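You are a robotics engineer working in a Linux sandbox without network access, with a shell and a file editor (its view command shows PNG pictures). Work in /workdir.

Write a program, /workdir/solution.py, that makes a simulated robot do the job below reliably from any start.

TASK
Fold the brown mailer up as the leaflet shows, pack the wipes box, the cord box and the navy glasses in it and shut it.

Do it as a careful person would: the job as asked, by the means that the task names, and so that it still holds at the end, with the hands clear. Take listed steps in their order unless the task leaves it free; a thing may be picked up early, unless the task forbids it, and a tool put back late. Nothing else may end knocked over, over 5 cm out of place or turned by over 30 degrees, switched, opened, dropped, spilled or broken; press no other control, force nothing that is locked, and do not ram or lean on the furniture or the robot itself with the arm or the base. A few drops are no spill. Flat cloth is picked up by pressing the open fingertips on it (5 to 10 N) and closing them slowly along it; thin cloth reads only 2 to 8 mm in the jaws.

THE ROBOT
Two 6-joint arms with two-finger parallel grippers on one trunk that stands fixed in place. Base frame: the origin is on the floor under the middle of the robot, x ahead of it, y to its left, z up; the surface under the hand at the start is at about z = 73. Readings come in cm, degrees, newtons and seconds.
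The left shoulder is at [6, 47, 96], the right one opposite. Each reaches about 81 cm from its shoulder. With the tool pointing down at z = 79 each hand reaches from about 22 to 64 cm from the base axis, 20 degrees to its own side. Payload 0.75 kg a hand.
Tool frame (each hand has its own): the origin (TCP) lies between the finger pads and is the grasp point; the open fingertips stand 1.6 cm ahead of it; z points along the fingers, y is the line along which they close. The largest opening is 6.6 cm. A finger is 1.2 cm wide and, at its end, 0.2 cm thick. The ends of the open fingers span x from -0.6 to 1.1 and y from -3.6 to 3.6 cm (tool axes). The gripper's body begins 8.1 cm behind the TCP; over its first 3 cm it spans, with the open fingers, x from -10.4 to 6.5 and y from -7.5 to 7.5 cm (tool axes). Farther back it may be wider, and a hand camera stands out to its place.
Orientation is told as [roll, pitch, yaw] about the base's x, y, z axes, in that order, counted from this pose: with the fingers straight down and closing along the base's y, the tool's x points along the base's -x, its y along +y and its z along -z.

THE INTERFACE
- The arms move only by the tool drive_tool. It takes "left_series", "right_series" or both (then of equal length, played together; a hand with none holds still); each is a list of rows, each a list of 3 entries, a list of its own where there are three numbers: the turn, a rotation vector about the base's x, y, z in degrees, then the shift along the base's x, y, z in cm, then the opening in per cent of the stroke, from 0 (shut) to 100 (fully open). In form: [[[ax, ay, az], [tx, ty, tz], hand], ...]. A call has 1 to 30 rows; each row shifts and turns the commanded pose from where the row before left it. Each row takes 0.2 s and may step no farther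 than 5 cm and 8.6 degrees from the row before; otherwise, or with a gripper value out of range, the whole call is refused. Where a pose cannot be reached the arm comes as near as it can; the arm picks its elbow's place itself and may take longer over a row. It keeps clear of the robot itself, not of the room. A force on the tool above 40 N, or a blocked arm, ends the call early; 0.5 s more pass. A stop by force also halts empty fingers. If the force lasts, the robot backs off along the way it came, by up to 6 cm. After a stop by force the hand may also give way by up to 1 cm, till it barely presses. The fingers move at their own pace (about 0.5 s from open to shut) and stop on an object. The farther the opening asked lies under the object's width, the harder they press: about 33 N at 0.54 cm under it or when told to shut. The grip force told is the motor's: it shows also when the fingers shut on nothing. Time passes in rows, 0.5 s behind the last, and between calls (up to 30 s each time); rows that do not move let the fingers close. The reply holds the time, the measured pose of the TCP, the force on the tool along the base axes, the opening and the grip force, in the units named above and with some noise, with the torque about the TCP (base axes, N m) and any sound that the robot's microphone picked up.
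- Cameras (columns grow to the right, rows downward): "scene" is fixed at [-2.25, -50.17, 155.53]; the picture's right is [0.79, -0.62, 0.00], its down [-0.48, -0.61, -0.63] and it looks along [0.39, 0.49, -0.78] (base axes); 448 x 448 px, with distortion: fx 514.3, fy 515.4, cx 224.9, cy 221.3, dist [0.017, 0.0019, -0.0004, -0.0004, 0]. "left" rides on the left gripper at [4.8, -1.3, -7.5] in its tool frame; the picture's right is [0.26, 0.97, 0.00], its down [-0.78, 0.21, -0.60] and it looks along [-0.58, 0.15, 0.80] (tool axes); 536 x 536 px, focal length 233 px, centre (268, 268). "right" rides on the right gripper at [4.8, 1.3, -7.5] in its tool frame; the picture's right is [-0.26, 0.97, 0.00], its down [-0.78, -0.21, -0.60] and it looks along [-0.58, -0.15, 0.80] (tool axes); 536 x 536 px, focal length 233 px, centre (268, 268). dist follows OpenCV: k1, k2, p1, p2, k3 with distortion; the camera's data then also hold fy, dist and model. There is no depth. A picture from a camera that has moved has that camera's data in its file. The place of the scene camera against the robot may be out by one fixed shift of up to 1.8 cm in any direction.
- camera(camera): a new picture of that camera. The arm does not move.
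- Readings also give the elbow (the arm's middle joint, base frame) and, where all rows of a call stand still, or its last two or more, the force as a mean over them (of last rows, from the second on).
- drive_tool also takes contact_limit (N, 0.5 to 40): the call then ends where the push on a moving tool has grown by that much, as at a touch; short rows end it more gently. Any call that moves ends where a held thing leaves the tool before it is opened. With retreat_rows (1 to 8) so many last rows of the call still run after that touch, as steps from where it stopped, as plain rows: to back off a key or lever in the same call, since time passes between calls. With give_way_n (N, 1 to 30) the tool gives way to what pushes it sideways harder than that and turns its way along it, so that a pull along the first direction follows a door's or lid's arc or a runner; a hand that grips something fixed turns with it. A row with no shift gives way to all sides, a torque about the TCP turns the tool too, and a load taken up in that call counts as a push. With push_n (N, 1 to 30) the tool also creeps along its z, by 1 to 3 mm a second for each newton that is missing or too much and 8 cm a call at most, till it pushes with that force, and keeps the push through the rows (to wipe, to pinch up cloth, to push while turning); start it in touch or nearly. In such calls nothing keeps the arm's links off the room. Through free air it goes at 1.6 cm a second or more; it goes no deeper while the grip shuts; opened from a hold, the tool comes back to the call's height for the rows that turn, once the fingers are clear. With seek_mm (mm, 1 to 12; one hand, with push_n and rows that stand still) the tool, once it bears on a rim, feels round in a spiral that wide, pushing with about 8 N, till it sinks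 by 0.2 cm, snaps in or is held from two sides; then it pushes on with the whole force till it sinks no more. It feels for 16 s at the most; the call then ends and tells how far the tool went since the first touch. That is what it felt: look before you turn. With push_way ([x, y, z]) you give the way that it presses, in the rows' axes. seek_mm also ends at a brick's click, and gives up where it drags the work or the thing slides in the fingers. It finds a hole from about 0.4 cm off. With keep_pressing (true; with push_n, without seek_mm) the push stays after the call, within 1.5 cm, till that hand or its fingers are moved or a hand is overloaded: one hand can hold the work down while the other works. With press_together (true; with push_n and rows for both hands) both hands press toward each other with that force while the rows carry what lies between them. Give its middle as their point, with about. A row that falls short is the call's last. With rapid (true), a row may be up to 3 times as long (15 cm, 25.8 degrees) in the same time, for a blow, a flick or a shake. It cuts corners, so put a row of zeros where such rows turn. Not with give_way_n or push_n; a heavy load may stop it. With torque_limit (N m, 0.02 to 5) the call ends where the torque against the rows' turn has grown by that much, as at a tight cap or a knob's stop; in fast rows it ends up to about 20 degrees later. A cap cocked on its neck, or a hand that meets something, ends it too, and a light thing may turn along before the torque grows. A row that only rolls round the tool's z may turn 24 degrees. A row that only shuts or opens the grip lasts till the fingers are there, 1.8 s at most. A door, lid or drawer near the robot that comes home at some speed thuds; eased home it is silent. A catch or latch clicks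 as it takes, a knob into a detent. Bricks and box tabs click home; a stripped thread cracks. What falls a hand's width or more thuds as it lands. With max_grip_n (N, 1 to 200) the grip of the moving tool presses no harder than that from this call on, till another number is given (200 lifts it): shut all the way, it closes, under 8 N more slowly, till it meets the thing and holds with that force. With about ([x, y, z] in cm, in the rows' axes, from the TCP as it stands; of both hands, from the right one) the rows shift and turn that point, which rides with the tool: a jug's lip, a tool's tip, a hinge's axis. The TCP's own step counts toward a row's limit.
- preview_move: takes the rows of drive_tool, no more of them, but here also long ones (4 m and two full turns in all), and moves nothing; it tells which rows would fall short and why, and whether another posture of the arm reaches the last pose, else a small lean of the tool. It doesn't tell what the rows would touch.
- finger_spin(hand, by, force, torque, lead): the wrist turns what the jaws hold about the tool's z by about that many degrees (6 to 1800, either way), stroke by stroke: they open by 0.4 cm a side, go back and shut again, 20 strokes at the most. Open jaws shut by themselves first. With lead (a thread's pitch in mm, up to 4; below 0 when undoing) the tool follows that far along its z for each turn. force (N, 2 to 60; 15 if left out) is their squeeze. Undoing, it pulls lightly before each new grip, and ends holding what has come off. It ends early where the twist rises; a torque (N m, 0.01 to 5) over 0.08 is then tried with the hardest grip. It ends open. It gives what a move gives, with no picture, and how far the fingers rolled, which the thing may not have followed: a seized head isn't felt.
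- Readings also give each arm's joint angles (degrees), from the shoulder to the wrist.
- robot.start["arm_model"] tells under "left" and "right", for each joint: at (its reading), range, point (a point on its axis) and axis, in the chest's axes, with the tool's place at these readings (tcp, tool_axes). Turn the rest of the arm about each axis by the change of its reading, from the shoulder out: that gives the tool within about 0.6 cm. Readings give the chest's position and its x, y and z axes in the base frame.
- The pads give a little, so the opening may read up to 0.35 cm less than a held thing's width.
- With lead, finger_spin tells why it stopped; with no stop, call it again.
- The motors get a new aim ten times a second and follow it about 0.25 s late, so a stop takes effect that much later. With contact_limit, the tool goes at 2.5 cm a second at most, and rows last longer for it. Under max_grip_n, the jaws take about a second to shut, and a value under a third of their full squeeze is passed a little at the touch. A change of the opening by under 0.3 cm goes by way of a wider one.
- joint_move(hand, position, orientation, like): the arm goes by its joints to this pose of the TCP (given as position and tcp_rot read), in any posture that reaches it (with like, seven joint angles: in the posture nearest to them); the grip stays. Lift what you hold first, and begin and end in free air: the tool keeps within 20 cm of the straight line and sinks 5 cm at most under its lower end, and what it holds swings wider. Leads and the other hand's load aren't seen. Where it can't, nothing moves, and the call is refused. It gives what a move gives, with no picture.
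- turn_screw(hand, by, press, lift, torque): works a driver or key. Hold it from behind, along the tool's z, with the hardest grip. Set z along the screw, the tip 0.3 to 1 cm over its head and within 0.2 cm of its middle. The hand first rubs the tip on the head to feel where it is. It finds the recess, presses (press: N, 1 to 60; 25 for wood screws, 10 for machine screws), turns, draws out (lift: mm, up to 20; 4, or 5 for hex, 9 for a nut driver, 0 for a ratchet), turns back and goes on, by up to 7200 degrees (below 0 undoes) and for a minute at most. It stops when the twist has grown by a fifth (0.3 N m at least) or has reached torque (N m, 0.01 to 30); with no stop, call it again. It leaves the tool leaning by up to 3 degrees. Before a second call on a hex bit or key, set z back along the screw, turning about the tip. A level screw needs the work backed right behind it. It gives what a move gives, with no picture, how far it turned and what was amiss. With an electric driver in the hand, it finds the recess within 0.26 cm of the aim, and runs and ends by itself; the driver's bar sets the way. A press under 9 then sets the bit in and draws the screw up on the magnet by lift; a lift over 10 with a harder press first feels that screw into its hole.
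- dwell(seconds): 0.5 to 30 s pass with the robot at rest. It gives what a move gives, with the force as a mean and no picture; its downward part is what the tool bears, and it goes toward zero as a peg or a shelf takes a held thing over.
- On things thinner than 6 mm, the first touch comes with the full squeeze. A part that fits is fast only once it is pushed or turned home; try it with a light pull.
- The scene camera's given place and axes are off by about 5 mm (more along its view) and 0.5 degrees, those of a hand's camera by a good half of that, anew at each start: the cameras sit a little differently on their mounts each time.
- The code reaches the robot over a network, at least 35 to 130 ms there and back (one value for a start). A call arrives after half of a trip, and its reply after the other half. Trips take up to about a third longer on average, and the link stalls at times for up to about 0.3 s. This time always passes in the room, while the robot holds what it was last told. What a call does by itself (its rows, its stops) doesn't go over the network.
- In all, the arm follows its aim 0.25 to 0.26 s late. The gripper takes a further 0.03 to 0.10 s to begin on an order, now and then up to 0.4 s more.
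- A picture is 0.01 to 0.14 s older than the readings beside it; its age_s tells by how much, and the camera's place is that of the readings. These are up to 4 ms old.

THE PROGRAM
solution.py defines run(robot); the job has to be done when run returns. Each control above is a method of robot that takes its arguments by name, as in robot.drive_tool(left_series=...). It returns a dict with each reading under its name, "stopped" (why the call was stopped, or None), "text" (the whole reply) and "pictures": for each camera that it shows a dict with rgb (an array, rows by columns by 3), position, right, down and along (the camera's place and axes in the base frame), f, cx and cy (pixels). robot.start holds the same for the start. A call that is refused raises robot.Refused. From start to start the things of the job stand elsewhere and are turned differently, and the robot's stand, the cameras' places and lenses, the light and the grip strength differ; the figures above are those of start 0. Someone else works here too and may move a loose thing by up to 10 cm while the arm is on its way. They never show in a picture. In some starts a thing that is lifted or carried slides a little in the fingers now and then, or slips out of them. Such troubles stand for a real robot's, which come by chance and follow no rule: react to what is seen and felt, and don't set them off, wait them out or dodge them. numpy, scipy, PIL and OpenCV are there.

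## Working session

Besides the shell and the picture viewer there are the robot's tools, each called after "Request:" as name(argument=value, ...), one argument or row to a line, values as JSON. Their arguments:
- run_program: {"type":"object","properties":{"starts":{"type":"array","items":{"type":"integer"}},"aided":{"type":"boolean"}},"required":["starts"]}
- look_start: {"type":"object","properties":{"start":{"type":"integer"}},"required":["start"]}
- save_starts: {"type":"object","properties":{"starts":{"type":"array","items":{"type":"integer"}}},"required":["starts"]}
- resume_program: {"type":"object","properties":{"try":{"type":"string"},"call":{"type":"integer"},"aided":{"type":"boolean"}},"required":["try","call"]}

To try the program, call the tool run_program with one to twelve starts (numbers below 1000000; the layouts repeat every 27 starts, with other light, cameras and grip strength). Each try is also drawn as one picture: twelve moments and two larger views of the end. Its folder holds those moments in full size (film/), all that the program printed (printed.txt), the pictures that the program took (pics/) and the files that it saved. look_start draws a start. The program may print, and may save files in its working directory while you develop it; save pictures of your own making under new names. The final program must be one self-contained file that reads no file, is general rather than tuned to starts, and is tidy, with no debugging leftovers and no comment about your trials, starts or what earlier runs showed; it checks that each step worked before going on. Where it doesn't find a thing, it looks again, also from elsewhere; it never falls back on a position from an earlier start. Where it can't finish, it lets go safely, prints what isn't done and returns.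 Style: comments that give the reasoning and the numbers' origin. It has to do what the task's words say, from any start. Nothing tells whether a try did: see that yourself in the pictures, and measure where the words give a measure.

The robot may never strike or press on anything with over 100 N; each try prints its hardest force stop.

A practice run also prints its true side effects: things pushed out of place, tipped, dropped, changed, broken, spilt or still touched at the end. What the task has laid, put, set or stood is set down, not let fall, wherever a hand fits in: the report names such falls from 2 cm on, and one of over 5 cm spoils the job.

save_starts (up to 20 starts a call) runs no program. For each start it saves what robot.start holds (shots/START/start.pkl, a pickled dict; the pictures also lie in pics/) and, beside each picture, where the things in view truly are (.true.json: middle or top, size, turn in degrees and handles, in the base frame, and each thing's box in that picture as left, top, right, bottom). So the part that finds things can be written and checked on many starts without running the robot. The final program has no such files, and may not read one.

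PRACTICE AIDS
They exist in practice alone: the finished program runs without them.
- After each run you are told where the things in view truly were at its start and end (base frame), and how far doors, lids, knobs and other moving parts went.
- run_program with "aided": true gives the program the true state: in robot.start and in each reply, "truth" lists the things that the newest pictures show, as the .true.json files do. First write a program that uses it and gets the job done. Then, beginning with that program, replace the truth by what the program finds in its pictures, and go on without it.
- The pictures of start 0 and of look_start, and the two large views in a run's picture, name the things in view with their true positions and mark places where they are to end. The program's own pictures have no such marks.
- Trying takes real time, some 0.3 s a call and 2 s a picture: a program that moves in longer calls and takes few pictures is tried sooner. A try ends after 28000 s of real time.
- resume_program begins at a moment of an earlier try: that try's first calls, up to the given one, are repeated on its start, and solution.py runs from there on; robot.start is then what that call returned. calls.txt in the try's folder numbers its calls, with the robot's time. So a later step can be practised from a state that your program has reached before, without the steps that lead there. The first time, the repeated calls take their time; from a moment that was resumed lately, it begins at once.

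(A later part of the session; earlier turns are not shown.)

```bash
cd /workdir && cat src/a_core.py src/b_model.py
```

```text
import re
from collections import namedtuple

import cv2
import numpy as np
from scipy.ndimage import map_coordinates
from scipy.optimize import least_squares
from scipy.spatial.transform import Rotation

# ---------------------------------------------------------------- geometry
# Lengths are in cm, angles in degrees and forces in newtons throughout.

X, Y, Z = np.eye(3)
LEFT, RIGHT = 1, -1
SIDES = (LEFT, RIGHT)
NAME = {LEFT: "left", RIGHT: "right"}


class Trouble(Exception):
    """A step could not be done; the text says which."""


def vec(*values):
    return np.array(values, float)


def unit(v):
    return np.asarray(v, float) / np.linalg.norm(v)


def sin(angle):
    return np.sin(np.radians(angle))


def cos(angle):
    return np.cos(np.radians(angle))


def atan2(y, x):
    return np.degrees(np.arctan2(y, x))


def wrap(angle, period=360.0):
    return (angle + period / 2) % period - period / 2


def rot_x(a):
    c, s = cos(a), sin(a)
    return np.array([[1, 0, 0], [0, c, -s], [0, s, c]])


def rot_y(a):
    c, s = cos(a), sin(a)
    return np.array([[c, 0, s], [0, 1, 0], [-s, 0, c]])


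def rot_z(a):
    c, s = cos(a), sin(a)
    return np.array([[c, -s, 0], [s, c, 0], [0, 0, 1]])


def turn(rotation_vector):
    return Rotation.from_rotvec(rotation_vector, degrees=True).as_matrix()


def turn_of(matrix):
    return Rotation.from_matrix(matrix).as_rotvec(degrees=True)


def tool_axes(along, x_hint):
    """The tool's axes with the fingers along a direction and x as near to a hint as can be."""
    z = unit(along)
    x = unit(x_hint - z * (x_hint @ z))
    return np.column_stack([x, np.cross(z, x), z])


# ---------------------------------------------------------------- the arms
# Link lengths and joint ranges are those of robot.start["arm_model"].

ELBOW = vec(5.955, 0, 30)
FOREARM, HAND = 30.0, 19.97
TIP = 1.6                       # the fingertips stand this far ahead of the TCP
STROKE = 6.6
FLANGE = np.array([[0, 0, 1.0], [0, 1, 0], [-1, 0, 0]])
JOINT_LOW, JOINT_HIGH = vec(-175, -104, 2, -175, -105, -175), vec(175, 70, 178, 175, 126, 175)
# The joints are springs with friction. Measured as command minus reading: degrees lost to
# friction, degrees of sag per N m of weight, and degrees given per N m from outside.
FRICTION = vec(0.29, 0.62, 0.52, 0.07, 0.11, 0.29)
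SAG = vec(0, -0.11, -0.24, -1.2, -0.6, -0.8)
GIVE = vec(0.6, 0.22, 0.25, 0.72, 0.72, 1.0)

# A hand's goal: the point between the fingertips, the tool's axes, the opening, the force to exert.
Pose = namedtuple("Pose", "tip axes gap push", defaults=(np.zeros(3),))


def shoulder(side):
    return vec(6, 47 * side, 96)


def chain(side, q):
    """TCP, tool axes, and a point and the axis of each joint, at the joint angles q."""
    waist = rot_z(q[0])
    upper = waist @ rot_y(q[1])
    fore = upper @ rot_y(q[2] - 90)
    rolled = fore @ rot_x(q[3])
    hand = rolled @ rot_y(q[4]) @ rot_x(q[5])
    root = shoulder(side)
    elbow = root + upper @ ELBOW
    wrist = elbow + fore[:, 0] * FOREARM
    points = np.array([root, root, elbow, wrist, wrist, wrist])
    axes = np.array([Z, waist[:, 1], waist[:, 1], fore[:, 0], rolled[:, 1], hand[:, 0]])
    return wrist + hand[:, 0] * HAND, hand @ FLANGE, points, axes


def solve_joints(side, tcp, axes, near=None):
    """The joint angles for a pose: with the wrist bent down, or the way that is nearer to `near`."""
    reach = tcp - axes[:, 2] * HAND - shoulder(side)
    upper, bend = np.linalg.norm(ELBOW), atan2(ELBOW[0], ELBOW[2])
    span = min(np.linalg.norm(reach), upper + FOREARM - 1e-6)
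    lift = np.degrees(np.arccos((upper ** 2 + span ** 2 - FOREARM ** 2) / (2 * upper * span)))
    inner = np.degrees(np.arccos((upper ** 2 + FOREARM ** 2 - span ** 2) / (2 * upper * FOREARM)))
    arm = vec(atan2(reach[1], reach[0]), atan2(np.hypot(*reach[:2]), reach[2]) - lift - bend,
              180 - inner + bend)
    w = (rot_z(arm[0]) @ rot_y(arm[1] + arm[2] - 90)).T @ axes @ FLANGE.T
    wrist = vec(atan2(w[1, 0], -w[2, 0]), atan2(np.hypot(w[1, 0], w[2, 0]), w[0, 0]),
                atan2(w[0, 1], w[0, 2]))
    flipped = wrap(wrist * vec(1, -1, 1) + vec(180, 0, 180))
    if near is not None and abs(flipped - near[3:]).sum() < abs(wrist - near[3:]).sum():
        wrist = flipped
    return np.r_[arm, wrist]


class Arm:
    """Turns true poses into the commands that bring a soft, slightly miscounted arm there."""

    def __init__(self, side, reading):
        self.side, self.name = side, NAME[side]
        self.miscount = np.zeros(6)     # true joint angles minus read ones
        self.shift = np.zeros(3)        # true place of the shoulder minus the given one
        self.drag = np.zeros(6)         # which way each joint last moved, from -1 to 1
        self.read(reading)
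        self.goal = self.pose()
        self.resume()

    def read(self, reading):
        angles = np.delete(reading[self.name + "_joint angles"], 2).astype(float)
        angles[[0, 3, 5]] *= -self.side
        self.read_tcp = vec(*reading[self.name + "_position"])
        self.read_axes = Rotation.from_euler(
            "xyz", reading[self.name + "_tcp_rot"], degrees=True).as_matrix() @ np.diag([-1, 1, -1])
        self.joints = solve_joints(self.side, self.read_tcp, self.read_axes, angles)
        self.opening = reading[self.name + "_opening"]
        self.force = vec(*reading.get(self.name + "_mean force", reading[self.name + "_wrist_force"]))

    def pose(self):
        """Where the hand truly is."""
        tcp, axes = chain(self.side, self.joints + self.miscount)[:2]
        return Pose(tcp + self.shift + axes[:, 2] * TIP, axes, self.opening)

    def is_free(self):
        """In free air a hand comes within 0.6 cm of its goal and reads under 5 N."""
        return np.linalg.norm(self.pose().tip - self.goal.tip) < 0.9 and np.linalg.norm(self.force) < 7

    def resume(self):
        """Plan on from where the hand is; only right while nothing bears on it."""
        self.goal = self.pose()._replace(gap=self.goal.gap)
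        self.planned = self.joints
        self.command = self.command_for(self.joints, np.zeros(3))

    def joints_for(self, pose, near=None):
        tcp = pose.tip - pose.axes[:, 2] * TIP - self.shift
        return solve_joints(self.side, tcp, pose.axes, near) - self.miscount

    def command_for(self, q, push):
        tcp, axes, points, pivots = chain(self.side, q)
        # Weight (N), centre and last carrying joint of the upper arm, the forearm and the hand.
        links = ((7.7, points[1] + 0.75 * (points[2] - points[1]), 1),
                 (7.3, points[2] + pivots[3] * 18.8, 2), (7.0, points[3] + axes @ vec(-2.2, 0, 9.8), 5))
        weight = sum((np.cross(centre - points, -load * Z) * pivots).sum(1) * (np.arange(6) <= last)
                     for load, centre, last in links) / 100
        outside = (np.cross(tcp + axes[:, 2] * TIP - points, push) * pivots).sum(1) / 100
        return chain(self.side, q + SAG * weight + FRICTION * self.drag + GIVE * outside)[:2]

    def step(self, pose):
        """The turn and shift of the command that take the hand on to a pose close by."""
        q = self.joints_for(pose, self.planned)
        self.drag = np.clip(self.drag + (q - self.planned) / 0.06, -1, 1)
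        before, self.command = self.command, self.command_for(q, pose.push)
        self.planned, self.goal = q, pose
        return turn_of(self.command[1] @ before[1].T), self.command[0] - before[0]

    def between(self, a, b, share):
        """A pose on the straight way from a to b.

        Wide turns follow the joints, which keeps the wrist clear of its dead point.
        """
        spin = turn_of(b.axes @ a.axes.T)
        axes = turn(spin * share) @ a.axes
        if self.swing(a, b) > 30:
            first, last = self.joints_for(a), self.joints_for(b)
            axes = chain(self.side, first + (last - first) * share + self.miscount)[1]
        return Pose(a.tip + (b.tip - a.tip) * share, axes, a.gap + (b.gap - a.gap) * share,
                    a.push + (b.push - a.push) * share)

    def swing(self, a, b):
        """How far the joint that turns most has to turn from a to b."""
        return abs(self.joints_for(b) - self.joints_for(a)).max()


class Rig:
    """Both arms, moved together along lists of poses."""

    def __init__(self, robot):
        self.robot = robot
        self.arms = {side: Arm(side, robot.start) for side in SIDES}
        self.heard = ""
        self.carrying = False

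    def move(self, paths, pace=3.0, turn_pace=7.0, rest=0, free=False, **options):
        """Follow paths {side: poses} in step, at `pace` cm a row. False if the robot stopped short.

        With free, the hands end in free air, and their readings correct the planning.
        """
        paths = {side: [self.arms[side].goal, *([path] if isinstance(path, Pose) else path)]
                 for side, path in paths.items()}
        stages = []
        for index in range(1, max(map(len, paths.values()))):
            legs = {side: (path + path[-1:] * index)[index - 1:index + 1] for side, path in paths.items()}
            count = int(max(max(np.linalg.norm(b.tip - a.tip) / pace, np.linalg.norm(b.push - a.push) / 8,
                                self.arms[side].swing(a, b) / turn_pace)
                            for side, (a, b) in legs.items())) + 1
            stages += [{side: self.arms[side].between(a, b, k / count) for side, (a, b) in legs.items()}
                       for k in range(1, count + 1)]
        stages += stages[-1:] * rest
        self.heard = ""
        while stages:
            stages = self.play(stages, options)
        if stages is None:
            return False
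        if free:
            if not all(self.arms[side].is_free() for side in paths):
                return False
            for side in paths:
                self.arms[side].resume()
        return True

    def play(self, stages, options):
        """Send as many stages as fit in one call. Gives those that remain, None if the way is barred."""
        rows, owners = {side: [] for side in stages[0]}, []
        for number, stage in enumerate(stages, 1):
            steps = {side: self.arms[side].step(pose) for side, pose in stage.items()}
            # A row may hold 8.6 degrees and 5 cm at the most, and a call 30 rows.
            parts = int(max(max(np.linalg.norm(spin) / 8.4, np.linalg.norm(shift) / 4.8)
                            for spin, shift in steps.values())) + 1
            for side, (spin, shift) in steps.items():
                opening = float(np.clip(stage[side].gap / STROKE * 100, 0, 100))
                rows[side] += [[(spin / parts).tolist(), (shift / parts).tolist(), opening]] * parts
            owners += [number] * parts
            if len(owners) > 26:
                break
        reply = self.robot.drive_tool(**{NAME[side] + "_series": rows[side] for side in rows}, **options)
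        self.heard += reply["text"]
        for arm in self.arms.values():
            arm.read(reply)
        # A stop resets the commands of both hands, a pose out of reach that of the one.
        goals = {side: arm.goal for side, arm in self.arms.items()}
        reset = [arm for arm in self.arms.values()
                 if reply["stopped"] or arm.name + " hand out of reach" in reply["text"]]
        for arm in reset:
            arm.resume()
        # Card that gives way between the fingers is taken for a lost load: both hands then go on.
        slid = re.search(r"stopped in row (\d+).*held thing left", reply["text"])
        if slid and not self.carrying:
            number = owners[min(int(slid[1]), len(owners)) - 1]
            return [{**goals, **stage} for stage in stages[min(number, len(stages) - 1):]]
        return None if reset else stages[owners[-1]:]

    def place(self, paths, within=0.1, **options):
        """Move through free air, and correct until the readings agree with the last poses."""
        ends = {side: path if isinstance(path, Pose) else path[-1] for side, path in paths.items()}
        for _ in range(3):
            if not self.move(paths, free=True, **options):
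                return False
            paths = {side: end for side, end in ends.items()
                     if np.linalg.norm(self.arms[side].pose().tip - end.tip) > within}
            if not paths:
                break
        return True


# ---------------------------------------------------------------- the mailer
# Its own axes: u toward the lid, v to the left, z up, from the middle of the base on the table.
# The outlines were measured on pictures of the flat blank.

TABLE = 73.0
CARD = 0.3
HALF_DEPTH, HALF_WIDTH = 5.15, 9.83     # the base's creases
WALL = 6.3                              # from a wall's foot crease to its top
EAR_CREASE, WING_CREASE, TUCK_CREASE = 9.48, 8.7, 21.41
SIDE_END = 22.95                        # the free edge of an inner wall

# A panel hangs on its parent by a crease that lies `at` from the middle in the direction `out`.
Panel = namedtuple("Panel", "parent out at outline")


def cut_blank():
    def box(u0, u1, v):
        return np.array([(u0, -v), (u1, -v), (u1, v), (u0, v)], float)

    panels = {
        "base": Panel(None, X, 0, box(-HALF_DEPTH, HALF_DEPTH, HALF_WIDTH)),
        "front": Panel("base", -X, HALF_DEPTH, box(-11.43, -HALF_DEPTH, EAR_CREASE)),
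        "back": Panel("base", X, HALF_DEPTH, box(HALF_DEPTH, 11.45, EAR_CREASE)),
        "lid": Panel("back", X, 11.45, box(11.45, TUCK_CREASE, WING_CREASE)),
        "tuck": Panel("lid", X, TUCK_CREASE, np.array([
            (TUCK_CREASE, -8.1), (25.2, -8.1), (26.5, -7.55), (27.05, -6.2),
            (27.05, 6.2), (26.5, 7.55), (25.2, 8.1), (TUCK_CREASE, 8.1)])),
    }
    ear = np.array([(5.4, EAR_CREASE), (11.35, EAR_CREASE), (11.35, 11.3), (9.7, 14.1), (5.4, 14.1)])
    for side in SIDES:
        for name, parent, at, outline in (
                ("back ear", "back", EAR_CREASE, ear),
                ("front ear", "front", EAR_CREASE, ear[::-1] * (-1, 1)),
                ("outer", "base", HALF_WIDTH, [(-5.28, HALF_WIDTH), (5.28, HALF_WIDTH), (5.28, 16.12), (-5.28, 16.12)]),
                ("top", ("outer", side), 16.12, [(-4.85, 16.12), (4.85, 16.12), (4.85, 16.82), (-4.85, 16.82)]),
                ("inner", ("top", side), 16.82, [(-4.85, 16.82), (4.85, 16.82), (4.7, SIDE_END), (-4.7, SIDE_END)]),
                ("wing", "lid", WING_CREASE, [(11.7, WING_CREASE), (20.95, WING_CREASE), (18.8, 13.95),
                                              (15.9, 13.95), (13.9, 12.7), (12.35, 10.9)])):
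            panels[name, side] = Panel(parent, Y * side, at, (np.array(outline) * (1, side))[::side])
    return panels


PANELS = cut_blank()
CREASES = [name for name in PANELS if name != "base"]


class Mailer:
    """Where the mailer lies, and how far each crease is folded."""

    def __init__(self, x, y, yaw, angles=None):
        self.centre, self.yaw, self.axes = vec(x, y, TABLE), yaw, rot_z(yaw)
        self.angles = {**dict.fromkeys(CREASES, 0.0), **(angles or {})}

    def folded(self, angles):
        return Mailer(*self.centre[:2], self.yaw, {**self.angles, **angles})

    def frames(self):
        """For each panel, the turn and shift that take it from the flat blank to its place."""
        frames = {"base": (self.axes, self.centre)}
        for name in CREASES:
            panel = PANELS[name]
            angle = self.angles[name]
            fold = rot_y(-angle * panel.out[0]) if panel.out[0] else rot_x(angle * panel.out[1])
            pivot = panel.out * panel.at + Z * CARD / 2
            axes, origin = frames[panel.parent]
            frames[name] = axes @ fold, origin + axes @ (pivot - fold @ pivot)
        return frames

    def point(self, panel, u, v, z=CARD / 2):
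        """Where a point of the flat blank now is, in the mailer's own axes."""
        axes, origin = self.frames()[panel]
        return (axes @ vec(u, v, z) + origin - self.centre) @ self.axes

    def pose(self, side, point, axes, gap=0.0, push=(0, 0, 0), spot=(0, 0, 0)):
        """A hand's pose from the mailer's axes, given for the left hand and mirrored for the right.

        `spot` is the part of the hand that is to be at the point, from between the fingertips.
        """
        mirror = np.diag([1.0, side, 1.0])
        frame = self.axes @ mirror
        return Pose(self.centre + frame @ (vec(*point) - axes @ vec(*spot)), frame @ axes @ mirror,
                    gap, frame @ vec(*push))


def aim(heading, dip, roll=0.0):
    """Tool axes with the fingers toward a heading, dipped below the level, closing on the level.

    The camera is then under the hand and its motor block on top; `roll` turns about the fingers.
    """
    return rot_z(heading) @ rot_y(dip) @ FLANGE @ rot_z(roll)
```

```bash
cd /workdir && cat src/d_job.py; cat dev/wrap.py dev/x5.py dev/e19.py mk p
```

```text
# ---------------------------------------------------------------- the job

CORNER = 0.55       # half the width of a fingertip


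def backed(pose, distance):
    """The pose drawn back along the fingers, with no force."""
    return pose._replace(tip=pose.tip - pose.axes[:, 2] * distance, push=np.zeros(3))


def raised(pose, height):
    return pose._replace(tip=pose.tip + Z * height, push=np.zeros(3))


def lowest_spot(axes, gap):
    """The corner of the fingertips that meets a level surface first."""
    return vec(-CORNER * np.tanh(30 * axes[2, 0]), -gap / 2 * np.tanh(30 * axes[2, 1]), 0)


class Job:
    def __init__(self, robot):
        self.rig = Rig(robot)
        self.arms = self.rig.arms
        self.mailer = None

    # ------------------------------------------------------------ getting about

    def rest_pose(self, side):
        return self.mailer.pose(side, (-2, 21, 15), aim(-85, 60, -120), STROKE)

    def travel(self, targets, leave=8.0, approach=8.0, within=0.12):
        """Bring hands to poses in free air: back along the fingers, round the outside, and in."""
        paths = {}
        for side, target in targets.items():
            here = self.arms[side].goal
            first, last = backed(here, leave), backed(target, approach)
            middle = self.arms[side].between(first, last, 0.5)
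            if np.linalg.norm(turn_of(first.axes @ last.axes.T)) > 35:
                middle = middle._replace(tip=self.mailer.pose(side, (-2, 22, 13), last.axes).tip)
            paths[side] = [backed(here, 0), first, middle, last, target]
        if not self.rig.place(paths, within=within, pace=4.0):
            raise Trouble("an arm was stopped on its way")

    def go(self, paths, **options):
        if not self.rig.move(paths, **options):
            raise Trouble("an arm was stopped on its way")

    def hold_down(self, side, point, axes=aim(-90, 58, 180), gap=0.0, force=22.0):
        """Press the blank on the table with both fingertips."""
        pose = self.mailer.pose(side, (*point, CARD), axes, gap, spot=lowest_spot(axes, gap))
        self.travel({side: raised(pose, 0.8)}, within=0.2)
        self.rig.move({side: [pose, pose._replace(push=-force * Z)]}, pace=0.5)

    # ------------------------------------------------------------ folding

    def drag(self, target):
        """Slide the blank under two pressed fingertips."""
        def pressing(mailer, side):
            return mailer.pose(side, (along, 12, CARD + 0.2), aim(-90, 68, 180))

        start = self.mailer
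        along = 8.0 if start.angles["back"] < 5 else 1.0
        self.travel({side: raised(pressing(start, side), 1) for side in SIDES}, leave=0, within=0.3)
        paths = {}
        for side in SIDES:
            poses = [pressing(Mailer(*(start.centre + (target.centre - start.centre) * share)[:2],
                                     start.yaw + (target.yaw - start.yaw) * share), side)
                     for share in np.linspace(0, 1, 5)]
            way = poses[-1].tip - poses[-2].tip
            pull = 4.0 * way / (np.linalg.norm(way) + 0.05)
            paths[side] = [poses[0], poses[0]._replace(push=-10 * Z),
                           *(pose._replace(push=pull - 10 * Z) for pose in poses[1:]),
                           poses[-1]._replace(push=-10 * Z), raised(poses[-1], 1)]
        self.rig.move(paths, pace=0.7, free=True)
        self.mailer = target.folded(start.angles)

    def prise(self, sides, crease, edge, inward, axes, spot, angle, force):
        """Lift an edge that lies flat on the table, by the friction of a fingertip pushed against it.

        The hand turns half as far as the panel, or the edge would roll off the fingertip.
        """
        def at(side, point, push=(0, 0, 0), lift=0.0):
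            fold, half = (Mailer(0, 0, 0, {crease: lift * share}) for share in (1, 0.5))
            return self.mailer.pose(side, fold.point(crease, *point), half.frames()[crease][0] @ axes, 2 * abs(spot[1]),
                                    fold.frames()[crease][0] @ push, spot)

        start = vec(*edge, 0.1) - inward * 0.7
        self.travel({side: at(side, start + Z) for side in sides}, approach=4)
        self.go({side: [at(side, start), at(side, start, -7 * Z)] for side in sides}, pace=0.4)
        rep('touch', *sides)
        edges = {side: vec(*edge, 0.1 + (self.arms[side].pose().tip - at(side, start).tip)[2]) for side in sides}
        self.go({side: [at(side, edges[side], -2 * Z), at(side, edges[side], force * inward - 2 * Z),
                        *(at(side, edges[side], force * inward + 2.5 * Z, lift) for lift in np.linspace(4, angle, 6))]
                 for side in sides}, pace=0.4)
        rep('up', *sides)
        self.go({side: [at(side, edges[side], lift=angle), at(side, edges[side] - 2 * inward, lift=angle)]
                 for side in sides}, pace=1.0, free=True)
        rep('off')

    def peg(self, side, back, front=0.0, depth=2.0):
        """The shut fingers behind the side edge of the tuck flap, with the back wall at an angle.

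        With `front`, the blank is also tipped up about the front wall's crease.
        """
        pivot = vec(-HALF_DEPTH, 0, CARD / 2)
        bent = self.mailer.folded({"back": back})
        point = pivot + rot_y(-front) @ (bent.point("lid", 23.4, 8.1, -1.2) - pivot)
        slope = back + front
        axes = aim(np.interp(slope, (10, 60), (-74, -85)), np.interp(slope, (0, 15, 100, 130), (42, 27, 27, 35)))
        pose = bent.pose(side, point, axes, spot=(0, 0, -2.0))
        pose = raised(pose, max(0.0, TABLE + 0.55 - pose.tip[2]))
        return pose._replace(tip=pose.tip + unit(pose.axes[:, 2] * (1, 1, 0)) * (depth - 2.0))

    def lift_lid(self, side=LEFT):
        self.hold_down(-side, (10, -1))
        self.look()
        self.prise([side], "lid", (20.4, 9.9), rot_z(22) @ -X, rot_z(22) @ rot_y(5) @ aim(-90, 55),
                   (CORNER, STROKE / 2, 0), 44, 11)

    def raise_back(self, side=LEFT):
        self.hold_down(-side, (-1.5, 3))
        self.look()
        angle = self.mailer.angles["back"]
        self.travel({side: self.peg(side, angle - 2, depth=-0.5)}, leave=3, approach=3)
        self.go({side: [self.peg(side, a, depth=2.4) for a in (angle - 2, angle + 6, angle + 15)]}, pace=0.7)
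        rep('peg15', side)
        self.go({side: [self.peg(side, a, depth=2.4) for a in (30, 45, 60, 75)]}, pace=1.5)
        rep('peg', side)
        self.go({side: [self.peg(side, a) for a in (60, 45, 24)] + [self.peg(side, 24, depth=-2)]}, pace=2.0, free=True)
        rep('peg off')

    def tip_blank(self, side=LEFT):
        self.hold_down(-side, (-7.0, 0.5))
        self.look()
        angle = self.mailer.angles["back"]
        self.travel({side: self.peg(side, angle - 5, depth=-2)}, leave=3, approach=3)
        way = [(angle - 5, 0), (50, 5), (65, 12), (65, 25), (65, 40)]
        self.go({side: [self.peg(side, *angles) for angles in way]}, pace=1.5)
        rep('tipped', *SIDES)
        self.go({side: [self.peg(side, *angles) for angles in ((50, 30), (angle - 8, 12), (angle - 8, 12, -3))]},
                pace=2.0, free=True)
        rep('off')

    def raise_front(self, side=LEFT):
        self.hold_down(-side, (2.5, 1.5))
        self.look()
        mailer, angle = self.mailer, self.mailer.angles["front"]

        def hook(angle, force=0.0, clear=0.0):
            radius, depth = (WALL, np.interp(angle, (25, 90), (min(1.2, start - 0.3), 1.2))) if angle < 105 else (5, 0)
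            edge = mailer.folded({"front": angle}).point("front", -HALF_DEPTH - radius, 5.5, 0)
            return mailer.pose(side, edge - clear * X, rot_y(-4 - 0.15 * angle) @ aim(-90, 75, 180), STROKE,
                               force * unit((1, 0, np.interp(angle, (20, 90, 135), (0.4, 0, -1.5)))),
                               (-CORNER, STROKE / 2 + 0.1, -depth))

        start = WALL * sin(angle)
        self.travel({side: hook(angle, clear=0.8)}, approach=4)
        self.go({side: [hook(angle, 5), hook(35, 7), hook(50, 6)]}, pace=0.5)
        self.go({side: [hook(65, 5), hook(80, 4), hook(95, 4), hook(115, 4), hook(135, 4)]}, pace=0.8, rest=2)
        rep('135', side)
        self.go({side: [hook(110), hook(85), hook(62, clear=0.8)]}, pace=1.5, free=True)
        rep('off')
        self.go({side: [hook(80, 2), hook(95, 4), hook(115, 4), hook(135, 4), hook(137, 20)]}, pace=0.8, rest=8)
        rep('135 hard', side)
        self.go({side: [hook(135), hook(110), hook(85), hook(62, clear=0.8), raised(hook(62, clear=0.8), 3)]}, pace=1.5, free=True)
        rep('off')

    def crease_back(self, side=LEFT):
        self.hold_down(-side, (0, 17.5), aim(-90, 45), STROKE)
        self.look()
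        mailer, angle = self.mailer, self.mailer.angles["back"]

        def press(angle, along, force=0.0):
            bent = mailer.folded({"back": angle})
            return bent.pose(side, bent.point("lid", along, 3, -0.4), aim(-88, 48), push=force * vec(-0.3, 0, -1))

        self.travel({side: self.peg(side, angle - 5, depth=-2)}, leave=3, approach=3)
        self.go({side: [self.peg(side, a) for a in (angle - 5, 55, 70, 85, 100, 115, 130, 146)]}, pace=1.5)
        rep('146', *SIDES)
        self.go({side: [*(self.peg(side, a) for a in (130, 115, 100, 80, 62)), self.peg(side, 62, depth=-4)]},
                pace=2.5, free=True)
        rep('off')

    def fold_ear(self, side, end):
        name = ("back ear" if end > 0 else "front ear", LEFT)
        mailer = self.mailer

        def sweep(angle, radius, force=0.0):
            axes = aim(np.interp(angle, (0, 90), (-92, -75)), 40, -90) if end > 0 else aim(-90, 50, -100)
            bent = mailer.folded({name: angle})
            point = bent.point(name, end * (HALF_DEPTH + 2.2), EAR_CREASE + radius, -0.4)
            inside = bent.point(name, end * (HALF_DEPTH + 2.2), EAR_CREASE + radius, 0.6)
            return mailer.pose(side, point, axes, push=force * (inside - point))

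        start = sweep(mailer.angles[name[0], side] - 5, 3.6)
        self.travel({side: start._replace(tip=start.tip + mailer.axes @ vec(2.6 * end, 0, 0))})
        self.go({side: [sweep(a, 3.4, 2.5) for a in (15, 40, 65, 90)]}, pace=0.7)
        rep('90', side)
        self.go({side: [sweep(115, 3.2, 2.5), sweep(140, 3.0, 2.5)]}, pace=0.7)
        rep('140', side)
        self.go({side: [sweep(160, 3.0, 2.5)]}, pace=0.7)
        rep('160', side)
        self.go({side: [sweep(130, 3.0), sweep(95, 3.0), sweep(55, 3.2)]}, pace=1.0, free=True)
        rep('off')

    def fold_ears(self, side):
        self.travel({side: self.rest_pose(side)}, approach=0, within=2)
        self.hold_down(-side, (-1.5, 6))
        for end in (1, -1):
            self.look('scene', NAME[side])
            self.fold_ear(side, end)

    def hold_ears(self, side):
        mailer = self.mailer
        names = ("back", "front", ("back ear", side), ("front ear", side))

        def across(share, force=0.0):
            bent = mailer.folded({name: mailer.angles[name] + (91 - mailer.angles[name]) * share for name in names})
            back, front = (bent.point(name, end * 10.4, 12.9 * side) * (1, side, 1) for name, end in zip(names[2:], (1, -1)))
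            return mailer.pose(side, (back + front) / 2, aim(-90, 29), np.clip(back[0] - front[0] - 2.2, 0, STROKE),
                               -force * Z, (1.1, 0, -1.9))

        self.travel({side: raised(across(0), 0.8)}, approach=6, within=0.2)
        self.go({side: [across(0), across(0, 10)]}, pace=0.5)
        rep('on ears', side)
        self.go({side: [across(share, 10 + 8 * share) for share in np.linspace(0.1, 1, 10)]}, pace=0.5, rest=2)
        rep('ears held', side)

    def raise_side(self, side, scoop=True):
        mailer = self.mailer
        outer, top, inner = (("outer", LEFT), ("top", LEFT), ("inner", LEFT))

        def under(angles, push, radius=1.3, clear=0.0, lean=42):
            point = mailer.folded(dict(zip((outer, top, inner), angles))).point(inner, -0.5, 16.82 + radius, -clear)
            return mailer.pose(side, point, rot_x(-lean) @ aim(0, 90), STROKE, (0, *push), (0, STROKE / 2, 0))

        def out(pose, v, z):
            return pose._replace(tip=pose.tip + mailer.axes @ vec(0, v * side, z))

        first = under((0, 0, 8), (0, 0), 5.6, 0.6, 30)
        if scoop:
            self.rig.place({side: [out(first, 1.5, 1), out(first, 1.5, 0)]})
            self.go({side: [first, under((8, 0, 14), (0, 1), 4.2, 1.1, 38), under((20, 0, 20), (-0.5, 2), 2.8, 1.1)]}, pace=1.0)
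        self.go({side: [under((38, 5, 15), (-1, 1.5), 1.5, 0.1), under((62, 8, 15), (-1.5, 1)), under((88, 10, 16), (-2, 0))]}, pace=1.0)
        self.go({side: [under((93, 35, 22), (-3, -4)), under((92, 65, 28), (-1, -8), lean=34)]}, pace=0.4)
        rep('65', side)
        self.go({side: [under((90, 92, 34), (0, -8), lean=26)]}, pace=0.4)
        rep('92', side)
        last = under((40, 30, 14), (0, 0), clear=0.6)
        self.go({side: [under((85, 45, 16), (0, 0), lean=34), under((62, 35, 14), (0, 0)), last, out(last, 6, 1)]}, pace=2.0, free=True)
        rep('off', side)

    def clamp(self, side, gap, height=1.6, force=0.0):
        return self.mailer.pose(side, (3.5, EAR_CREASE, height), aim(0, 52, 180), gap, -force * Z)

    def roll_side(self, side):
        mailer = self.mailer
        outer, top, inner = (("outer", LEFT), ("top", LEFT), ("inner", LEFT))

        def press(foot, bend, lean, gap=None, force=2.0, clear=0.0):
            share = min(bend * 0.7, 72)
            point = mailer.folded({outer: foot, top: share, inner: bend - share}).point(inner, 3.3, 16.82 + 3.8, -clear)
            gap = gap or (HALF_WIDTH + 0.3 - point[1]) / cos(lean)
            axes = rot_x(-lean) @ aim(0, np.interp(bend, (95, 160), (75, 52)), 180)
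            return mailer.pose(side, point, axes, gap, force * vec(0, -max(0, sin(foot + bend)), cos(foot + bend)), (0, -gap / 2, 0))

        foot, bend = mailer.angles["outer", side], mailer.angles["inner", side] + mailer.angles["top", side]
        first = press(foot, bend, 14, 5.6, 0, 3.0)
        self.travel({side: first}, leave=3, approach=3, within=0.3)
        self.go({side: [press(foot + 15, bend, 14, 5.6, 1, 0.6), press(70, bend + 5, 14, 5.6), press(85, bend + 15, 14, 5.6),
                        press(88, 95, 14, 5.2)]}, pace=1.0)
        rep('95', side)
        self.go({side: [press(88, 120, 12), press(88, 140, 9), press(89, 160, 5, force=0)]}, pace=0.5)
        rep('160', side)
        self.go({side: [self.clamp(side, 1.3, 2.6)]}, pace=0.3, rest=2)
        rep('gap 1.3', side)

# ================= dev only =================
import pickle, base64, zlib, traceback
np.set_printoptions(precision=2,suppress=True,linewidth=200)
class Spy:
    def __init__(s,robot,n0=0):
        s.r=robot; s.start=robot.start; s.Refused=robot.Refused; s.n=n0; s.log=[dict(robot.start,kind='start',n=n0)]; s.seen={}; s.note(robot.start); s.rig=None; s.job=None; s.states={}
    def note(s,r):
        s.cur={}
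        for q in r.get('truth') or []: s.seen[q['name']]=q; s.cur[q['name']]=q
    def __getattr__(s,name):
        f=getattr(s.r,name)
        def g(**kw):
            r=f(**kw); s.n+=1; d=dict(r,kind=name,n=s.n); s.note(r)
            if s.rig: d['goal']={k:tuple(a.goal) for k,a in s.rig.arms.items()}
            s.log.append(d)
            if name!='camera':
                ex=[l[:170] for l in r['text'].split('\n') if not l.startswith(('left_','right_','chest','time_s')) and 'joints allow' not in l and 'stops so far' not in l]
                if ex: print('  #',s.n,ex)
            return r
        return g
    def save(s): pickle.dump(s.log,open('log.pkl','wb')); pickle.dump(s.states,open('states.pkl','wb'))
    def tr(s):
        o=''
        q=s.cur.get('brown mailer')
        if q: o+=f" | M{q['centre']} {q['yaw']+90:.0f} t{q['tilt']}"
        for n,q in sorted(s.cur.items()):
            if 'now' in q and 'mailer' in n and abs(q['now'])>0.9: o+=f" {''.join(w[0] for w in n.split()[2:])}={q['now']:.0f}"
        return o
SPY=None; FRAME=[np.zeros(3),np.eye(3)]
def snap():
    j=SPY.job
    if j: SPY.states[SPY.n]=pickle.dumps(({k:a.__dict__ for k,a in j.arms.items()},j.mailer.__dict__ if j.mailer else None,{k:v for k,v in j.__dict__.items() if isinstance(v,(int,float,str,list,set))}))
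def restore(j):
    SPY.job=j
    if 'STATE' not in globals(): return False
    A,M,O=pickle.loads(zlib.decompress(base64.b64decode(STATE)))
    for k in A: j.arms[k].__dict__.update(A[k]); j.arms[k].goal=Pose(*j.arms[k].goal)
    if M: j.mailer=Mailer(0,0,0); j.mailer.__dict__.update(M); FRAME[:]=[j.mailer.centre,j.mailer.axes]
    j.__dict__.update(O); return True
Pose.__reduce__=lambda s:(tuple,(list(s),))
def rep(tag,*sides):
    snap()
    o=f'{SPY.n} {tag}:'; c,M=FRAME
    for k in sides:
        a=SPY.rig.arms[k]; p=a.pose()
        o+=f" {a.name[0]} p{(p.tip-c)@M} e{(p.tip-a.goal.tip)@M} F{(a.force@M).round()} g{a.opening}"
    print(' '.join((o+SPY.tr()).split()))
def run(robot):
    global SPY
    SPY=Spy(robot,globals().get('N0',0))
    try: main(SPY)
    except Trouble as e: rep('ABORT '+str(e),1,-1)
    finally: SPY.save()
def DBG(rig,rows):
    k=next(iter(rows)); a=rig.arms[k]; p0=a.read_tcp.copy(); f0=a.force
    r=rig.robot.drive_tool(**{NAME[k]+'_series':[[[0,0,0],[0,0,0],min(100,a.opening/6.6*100)]]*3})
    print('after stop: moved',vec(*r[a.name+'_position'])-p0,f0,r[a.name+'_wrist_force'],r[NAME[-k]+'_wrist_force'])
def setup5(robot):
    job=Job(robot); rig=robot.rig=job.rig
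    L,R=rig.arms[1],rig.arms[-1]
    L.miscount=vec(-.38,.65,-.62,2.07,-.43,-1.45); L.shift=vec(-.55,-.12,.1)
    R.miscount=vec(.68,.66,-.37,-1.47,-.2,1.12); R.shift=vec(.06,.12,.33)
    L.resume();R.resume(); restore(job)
    return job
def cam(*n):
    for c in n: SPY.camera(camera=c)
TN={'front':'front wall','back':'back wall','lid':'lid','tuck':'tuck flap'}
for s_ in SIDES: TN.update({(k,s_):NAME[s_]+' '+v for k,v in{'back ear':'back ear','front ear':'front ear','outer':'outer wall','top':'wall top','inner':'inner wall','wing':'lid wing'}.items()})
def true_mailer(T,old=None):
    ang=dict(old.angles) if old else {}
    ang.update({k:T['brown mailer '+v]['now'] for k,v in TN.items() if 'brown mailer '+v in T})
    if 'brown mailer' not in T: return old.folded(ang)
    q=T['brown mailer']; yaw=wrap(q['yaw']+90); c=vec(*q['centre'][:2]); ys=[yaw]; cs=[c]
    for k in('front','back',('outer',1),('outer',-1)):
        t=T.get('brown mailer '+TN[k])
        if t:
            o=PANELS[k].out*PANELS[k].at; d=vec(*t['pivot'][:2])-c; cs.append(c+d-(rot_z(yaw)@o)[:2])
            if k[0]=='outer': ys.append(yaw+wrap(atan2(d[1],d[0])-atan2(o[1],o[0])-yaw))
    return Mailer(*np.mean(cs,0),np.mean(ys),ang)
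def look(self,*cams):
    T=dict(SPY.cur)
    for c in cams: cam(c); T.update(SPY.cur)
    self.mailer=true_mailer(T,self.mailer); FRAME[:]=[self.mailer.centre,self.mailer.axes]
Job.look=look
def need(job,k,lo):
    job.look('left','right','scene'); snap(); print(SPY.n,'look',show(job.mailer))
    if job.mailer.angles[k]<lo: raise Trouble(f'{k} only {job.mailer.angles[k]}')
def show(m): return f'M{m.centre[:2]} {m.yaw:.1f} '+' '.join(f"{n if isinstance(n,str) else ''.join(w[0] for w in n[0].split())+NAME[n[1]][0].upper()}={a:.0f}" for n,a in m.angles.items() if abs(a)>2)
def main(robot):
    self=job=setup5(robot); job.look(); side=1
    job.roll_side(side)
    for h,f,g in((1.8,3,1.15),(1.2,6,1.15),(1.0,15,1.1),(1.0,25,1.0),(1.0,25,0.7)):
        self.go({side:[self.clamp(side,g,h,f)]},pace=0.3,rest=3); rep(f'{h} {f} {g}',side)
    job.look('scene','left','right')
    self.go({side:[self.clamp(side,1.0,1.4,3)]},pace=0.3,rest=3); rep('eased',side)
#!/bin/bash
# mk eNN [RUN_START CALL]
cat src/[a-y]_*.py dev/wrap.py dev/x5.py dev/$1.py > solution.py
if [ -n "$2" ]; then python3 - "$2" "$3" >> solution.py <<'P'
import sys,pickle,glob,base64,zlib
r=(sys.argv[1]+'_*').split('_'); n=int(sys.argv[2])
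S=pickle.load(open(glob.glob('runs/%03d_start%s/states.pkl'%(int(r[0]),r[1]))[0],'rb'))
print(f'N0={n}\nSTATE={base64.b64encode(zlib.compress(S[n]))!r}' if n in S else f'N0={n}')
if n not in S: print('NO STATE',sorted(S),file=sys.stderr)
P
fi
python3 -c "compile(open('solution.py').read(),'s','exec')"
#!/bin/bash
cat $(ls -d runs/* | sort | tail -${2:-1} | sed 's/$/\/printed.txt/') | head -${1:-200} | cut -c1-${3:-210}
```

View /workdir/start0/pics/000_scene.png

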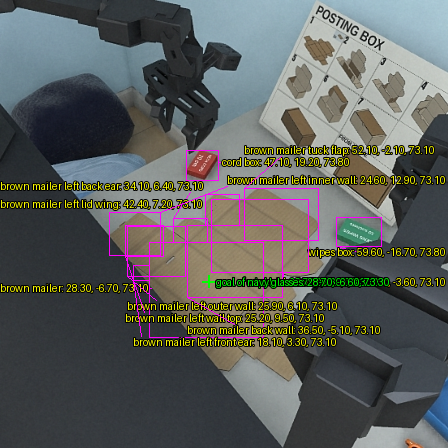

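```bash
cd /workdir && ls runs | tail -40 | tr '\n' ' '; ls runs/035_start5 runs/035_start5/pics; cat dev/dry.py dev/chk.py dev/mont.py dev/u.py; cat runs/035_start5/printed.txt | cut -c1-250
```

```text
003_start0 004_start5 005_start5 006_start5 007_start5 008_start22 008_start32 008_start5 009_start5 010_start5 011_start5 012_start5 013_start5 014_start5 015_start5 016_start5 017_start5 018_start5 019_start5 020_start5 021_start5 022_start5 023_start5 024_start5 025_start5 026_start5 027_start5 028_start5 029_start5 030_start5 031_start5 032_start5 033_start5 034_start5 035_start5 036_start5 runs/035_start5:
calls.txt
film
film.png
log.pkl
pics
printed.txt
solution.py
states.pkl

runs/035_start5/pics:
191_left.json
191_left.png
198_left.json
198_left.png
199_right.json
199_right.png
203_left.json
203_left.png
204_right.json
204_right.png
# dry run of an experiment with a perfect robot; prints clearances.  python3 dev/dry.py "code"
exec(open('/workdir/dev/chk.py').read())
exec(open('/workdir/src/d_job.py').read())
class FakeRig:
    def __init__(s):
        s.arms={}
        for k in SIDES:
            a=s.arms[k]=Arm.__new__(Arm); a.side=k; a.name=NAME[k]; a.miscount=np.zeros(6); a.shift=np.zeros(3); a.force=np.zeros(3); a.opening=0
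            a.pose=lambda a=a:a.goal
        s.heard=''
    def move(s,paths,**k):
        paths={k:[p] if isinstance(p,Pose) else p for k,p in paths.items()}
        for i in range(max(map(len,paths.values()))):
            for k,p in paths.items(): s.arms[k].goal=p[min(i,len(p)-1)]
            k=next(iter(paths)); chk(str((s.arms[k].goal.tip-job.mailer.centre).round(1)),job.mailer,{k:a.goal for k,a in s.arms.items()})
        return True
    place=move
def rep(t,*a): print('--',t)
job=Job.__new__(Job); job.rig=FakeRig(); job.arms=job.rig.arms; job.look=lambda *a,**k:None
EARS=lambda a:{(k,s):a for k in('back ear','front ear') for s in SIDES}
SIDEW=lambda a:{(k,s):a for k in('outer','top','inner') for s in SIDES}
def start(m):
    job.mailer=m
    for k in SIDES: job.arms[k].goal=job.rest_pose(k)
exec(sys.argv[1])
import sys,glob,itertools
exec(''.join(open(f).read() for f in sorted(glob.glob('/workdir/src/[ab]_*.py'))))
from scipy.spatial import ConvexHull, cKDTree
np.set_printoptions(precision=1,suppress=True,linewidth=200)
def bx(x,y,z): return np.array(list(itertools.product(x,y,z)),float)
def parts(side,gap):
    o=gap/2; P={}
    for s in(1,-1):
        P['fin%+d'%s]=np.vstack([bx((-.55,.55),(s*o,s*(o+.2)),(1.6,)),bx((-1.7,1.6),(s*(o+.3),s*(o+2.1)),(-2.4,)),bx((-2.6,2.7),(s*(o+.6),s*(o+2.85)),(-5,)),bx((-2.8,2.7),(s*(o+.7),s*(o+2.85)),(-7.7,))])
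    P['rail']=bx((-3,3),(-7.5,7.5),(-7.9,-12))
    P['block']=bx((-10.8,-5.5),(-2.1,2.1),(-9,-14.5)); P['stalk']=bx((-6,-3),(-1.5,1.5),(-11,-14))
    y=-1.3*side; P['cam']=bx((3,6.6),(y-.9,y+.9),(-7.1,-9.5)); P['wrist']=bx((-3.2,3),(-3,3),(-12,-22))
    return P
_c={}
def hull(V):
    Hh=ConvexHull(V); pts=[]
    for s in Hh.simplices:
        a,b,c=V[s]; n=int(max(np.linalg.norm(a-b),np.linalg.norm(a-c),np.linalg.norm(b-c))/.5)+1
        pts+=[a+(b-a)*i/n+(c-a)*j/n for i in range(n+1) for j in range(n+1-i)]
    pts=np.array(pts); _,i=np.unique(np.round(pts/.3),axis=0,return_index=True)
    return np.vstack([V,pts[i]])
def cloud(side,pose):
    k=(side,round(pose.gap*2)/2)
    if k not in _c:
        P=parts(*k); c=[hull(v) for v in P.values()]
        _c[k]=np.vstack(c)-Z*TIP,np.concatenate([[n]*len(x) for n,x in zip(P,c)])
    pts,lab=_c[k]; lab=np.where(pts[:,2]>-1.5,'tip',lab); pts=pts@pose.axes.T+pose.tip
    q=solve_joints(side,pose.tip-pose.axes[:,2]*TIP,pose.axes)
    t,_,o,a=chain(side,q); e,w=o[2],o[3]; n1=a[1]; n2=np.cross(a[3],n1)
    fa=np.array([e+(w-e)*t+3.2*(n1*np.cos(k)+n2*np.sin(k)) for t in np.linspace(0,1.05,22) for k in np.arange(0,6.28,.52)])
    return np.vstack([pts,fa]),np.r_[lab,['fore']*len(fa)],q
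def pdist(pts,m):
    out={}
    for n,(A_,o) in m.frames().items():
        l=(pts-o)@A_; O=PANELS[n].outline; E=np.roll(O,-1,0)-O; N=np.c_[E[:,1],-E[:,0]]/np.linalg.norm(E,axis=1)[:,None]
        d=((l[:,None,:2]-O)*N).sum(2).max(1); z=abs(l[:,2]-.15)-.15
        out[n]=np.where(z<.2,np.where(d<0,np.where(z<0,d,z),np.hypot(d,np.maximum(z,0))),np.hypot(np.maximum(d,0),z))
    return out
def chk(tag,m,poses,lim=1.2):
    C={s:cloud(s,p) for s,p in poses.items()}; o=f'{tag}:'
    for s,(pts,lab,q) in C.items():
        o+=f' [{NAME[s][0]} q{q.round().astype(int)}'+('!!' if ((q<JOINT_LOW+2)|(q>JOINT_HIGH-2)).any() or q[4]<14 else '')
        D=pdist(pts,m); D['table']=pts[:,2]-73
        d=np.c_[pts[:,0]-17.6,np.maximum(pts[:,2]-83.3,77.3-pts[:,2])]; D['slab']=np.linalg.norm(np.maximum(d,0),axis=1)+np.minimum(d.max(1),0)
        for n,d in D.items():
            for l in set(lab[d<lim])-{'tip'}: o+=f" {l}/{n if isinstance(n,str) else n[0]}={d[lab==l].min():.1f}" if not(l.startswith('fin') and d[lab==l].min()>.1) else ''
        o+=']'
    if len(C)==2:
        d,i=cKDTree(C[1][0]).query(C[-1][0]); j=d.argmin(); o+=f' hands {d[j]:.1f} {C[1][1][i[j]]}/{C[-1][1][j]}'
    print(' '.join(o.split()))
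def clear(m,s,pose,skip=()):
    pts,lab,q=cloud(s,pose); k=~np.isin(lab,['tip','fin+1','fin-1']); pts=pts[k][::3]
    D=pdist(pts,m); d=np.c_[pts[:,0]-17.6,np.maximum(pts[:,2]-83.3,77.3-pts[:,2])]
    return min(min(v.min() for n,v in D.items() if n not in skip),(pts[:,2]-73).min(),(np.linalg.norm(np.maximum(d,0),axis=1)+np.minimum(d.max(1),0)).min()),q
def search(ways,hds,dips,rolls,side=1,top=8,skip=(),other=None):
    res=[]; tree=cKDTree(cloud(-side,other)[0]) if other else None
    for o in itertools.product(hds,dips,rolls):
        worst=9; qs=[]
        for m,f in ways:
            p=f(aim(*o)); c,q=clear(m,side,p,skip); qs.append(q.round().astype(int))
            if tree: c=min(c,tree.query(cloud(side,p)[0][::5])[0].min())
            worst=min(worst,c,(q[4]-10)/5,((q-JOINT_LOW).min())/4,((JOINT_HIGH-q).min())/4)
            if worst<-.5: break
        if np.ptp(np.array(qs)[:,5])>150: worst=-1
        res.append((round(worst,1),o,qs[0],qs[-1]))
    for r in sorted(res,key=lambda r:-r[0])[:top]: print(*r)
#!/usr/bin/env python3
# mont.py RUN [a:b | list] [cols] [size]  -> out/m.png ; hand pictures are turned upright
import sys,glob,os
import numpy as np, cv2
run=sys.argv[1]
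d=sorted(glob.glob('runs/%03d_start%s'%(int(run.split('_')[0]),(run+'_*').split('_')[1])))[0] if run!='l' else sorted(glob.glob('runs/*'),key=lambda p:int(p.split('/')[1].split('_')[0]))[-1]
fs=sorted(glob.glob(d+'/pics/*.png'),key=lambda p:(int(os.path.basename(p).split('_')[0]),p))
sel=sys.argv[2] if len(sys.argv)>2 else ':'
if '@' in sel:
    sel,c=sel.split('@'); fs=[f for f in fs if os.path.basename(f).split('_')[1][0] in c]
num=lambda f:int(os.path.basename(f).split('_')[0])
if sel=='film': fs=sorted(glob.glob(d+'/film/*.png'))
elif ':' in sel: fs=eval(f'fs[{sel}]')
elif '-' in sel:
    a,b=map(int,sel.split('-')); fs=[f for f in fs if a<=num(f)<=b]
else: fs=[f for f in fs if num(f) in list(map(int,sel.split(',')))]
cols=int(sys.argv[3]) if len(sys.argv)>3 else 3
S=int(sys.argv[4]) if len(sys.argv)>4 else 448
ims=[]
for f in fs:
    im=cv2.imread(f)
    if 'scene' not in f and 'film' not in f: im=im[::-1,::-1]
    im=cv2.resize(im,(S,S),interpolation=cv2.INTER_AREA if S<im.shape[0] else cv2.INTER_CUBIC)
    im=(255*(im/255.)**0.75).astype(np.uint8)
    cv2.putText(im,os.path.basename(f)[:-4],(3,14),0,0.5,(0,255,255),1)
    ims.append(im)
while len(ims)%cols: ims.append(ims[0]*0)
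cv2.imwrite('out/m.png',np.vstack([np.hstack(ims[i:i+cols]) for i in range(0,len(ims),cols)]))
print(d,len(fs))
import sys,glob,pickle,os
sys.path.insert(0,'/workdir/dev')
from lib1 import *
def rundir(run): return sorted(glob.glob('/workdir/runs/%03d_start%s'%(int(str(run).split('_')[0]),(str(run)+'_*').split('_')[1])))[0]
def load(run): return pickle.load(open(rundir(run)+'/log.pkl','rb'))
def proj(pic,P):
    Rc=np.array([pic['right'],pic['down'],pic['along']]); q=(np.asarray(P,float)-pic['position'])@Rc.T
    z=np.maximum(q[...,2],1e-3); x=q[...,0]/z;y=q[...,1]/z
    if 'dist' in pic:
        k1,k2,p1,p2,k3=pic['dist']; r=x*x+y*y; f=1+k1*r+k2*r*r+k3*r**3
        x,y=x*f+2*p1*x*y+p2*(r+2*x*x),y*f+p1*(r+2*y*y)+2*p2*x*y
    return np.stack([x*pic['f']+pic['cx'],y*pic.get('fy',pic['f'])+pic['cy']],-1)
def rectify(pic,c,M,z=0.3,s=14,ur=(-15,31),vr=(-27,27)):
    u=np.arange(ur[1],ur[0],-1/s);v=np.arange(vr[1],vr[0],-1/s)
    U,V=np.meshgrid(u,v,indexing='ij'); P=np.stack([U,V,U*0+z],-1)@M.T+c
    uv=proj(pic,P).astype(np.float32)-0.5
    return cv2.remap(pic['rgb'],uv[...,0],uv[...,1],cv2.INTER_CUBIC)
def grid(ims,cols):
    ims=list(ims)
    while len(ims)%cols: ims.append(ims[0]*0)
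    return np.vstack([np.hstack(ims[i:i+cols]) for i in range(0,len(ims),cols)])
def save(im,n='a'): Image.fromarray(np.ascontiguousarray(im)).save(f'/workdir/out/{n}.png')
  # 150 ['stopped in row 6 (left hand): the held thing left the tool; the commanded pose is now the measured one']
after stop: moved [0.18 0.02 0.02] [-1.84  3.83  5.3 ] [-0.3, -0.8, 0.2] [1.6, 0.3, 0.0]
151 gap 2: l p[-0.2 8.86 2.9 ] e[0. 0. 0.] F[-2. 4. 5.] g2.12 | M[34.8, 0.1, 73.2] -5 t0 bw=61 fw=66 lbe=89 lfe=89 liw=98 llw=-7 low=89 lwt=64 rbe=76 rfe=88
  # 152 ['stopped in row 7 (left hand): the held thing left the tool; the commanded pose is now the measured one']
after stop: moved [ 0.   -0.04  0.01] [-1.61  1.49  5.13] [-0.5, -0.1, -0.1] [0.7, 0.0, 2.1]
153 gap 1: l p[-0.16 9.5 2.39] e[0. 0. 0.] F[-2. 1. 5.] g1.2 | M[34.9, 0.3, 73.2] -6 t0 bw=61 fw=66 lbe=90 lfe=90 liw=119 llw=-7 low=90 lwt=56 rbe=76 rfe=88
156 .85: l p[-0.32 9.37 2.37] e[0.12 0.04 0.37] F[-1. 2. 1.] g0.88 | M[34.9, 0.2, 73.1] -5 t0 bw=61 fw=66 lbe=90 lfe=90 liw=121 llw=-7 low=90 lwt=59 rbe=76 rfe=88
  # 157 ['stopped in row 5 (left hand): the held thing left the tool; the commanded pose is now the measured one']
after stop: moved [0.02 0.07 0.01] [ 2.29 -1.73  8.21] [0.0, -0.7, 0.3] [-1.3, -0.4, 0.3]
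158 down: l p[-0.73 9.72 1.37] e[0. 0. 0.] F[ 2. -2. 8.] g1.12 | M[34.8, 0.7, 73.2] -6 t0 bw=61 fw=66 lbe=90 lfe=90 liw=120 llw=-7 low=90 lwt=57 rbe=75 rfe=88
161 .6: l p[-0.7 9.42 1.36] e[-0.32 0.47 -0.64] F[ 2. -2. 3.] g0.82 | M[34.9, 0.6, 73.2] -5 t0 bw=61 fw=66 lbe=90 lfe=90 liw=121 llw=-7 low=90 lwt=59 rbe=75 rfe=88
162 open: l p[-0.42 9.31 2.16] e[-0.03 0.36 0.16] F[-0. 2. -2.] g3.05 | M[35.0, 1.5, 73.3] -7 t1 bw=61 fw=66 lbe=89 lfe=89 liw=105 llw=-7 low=90 lwt=52 rbe=75 rfe=83 row=1
```

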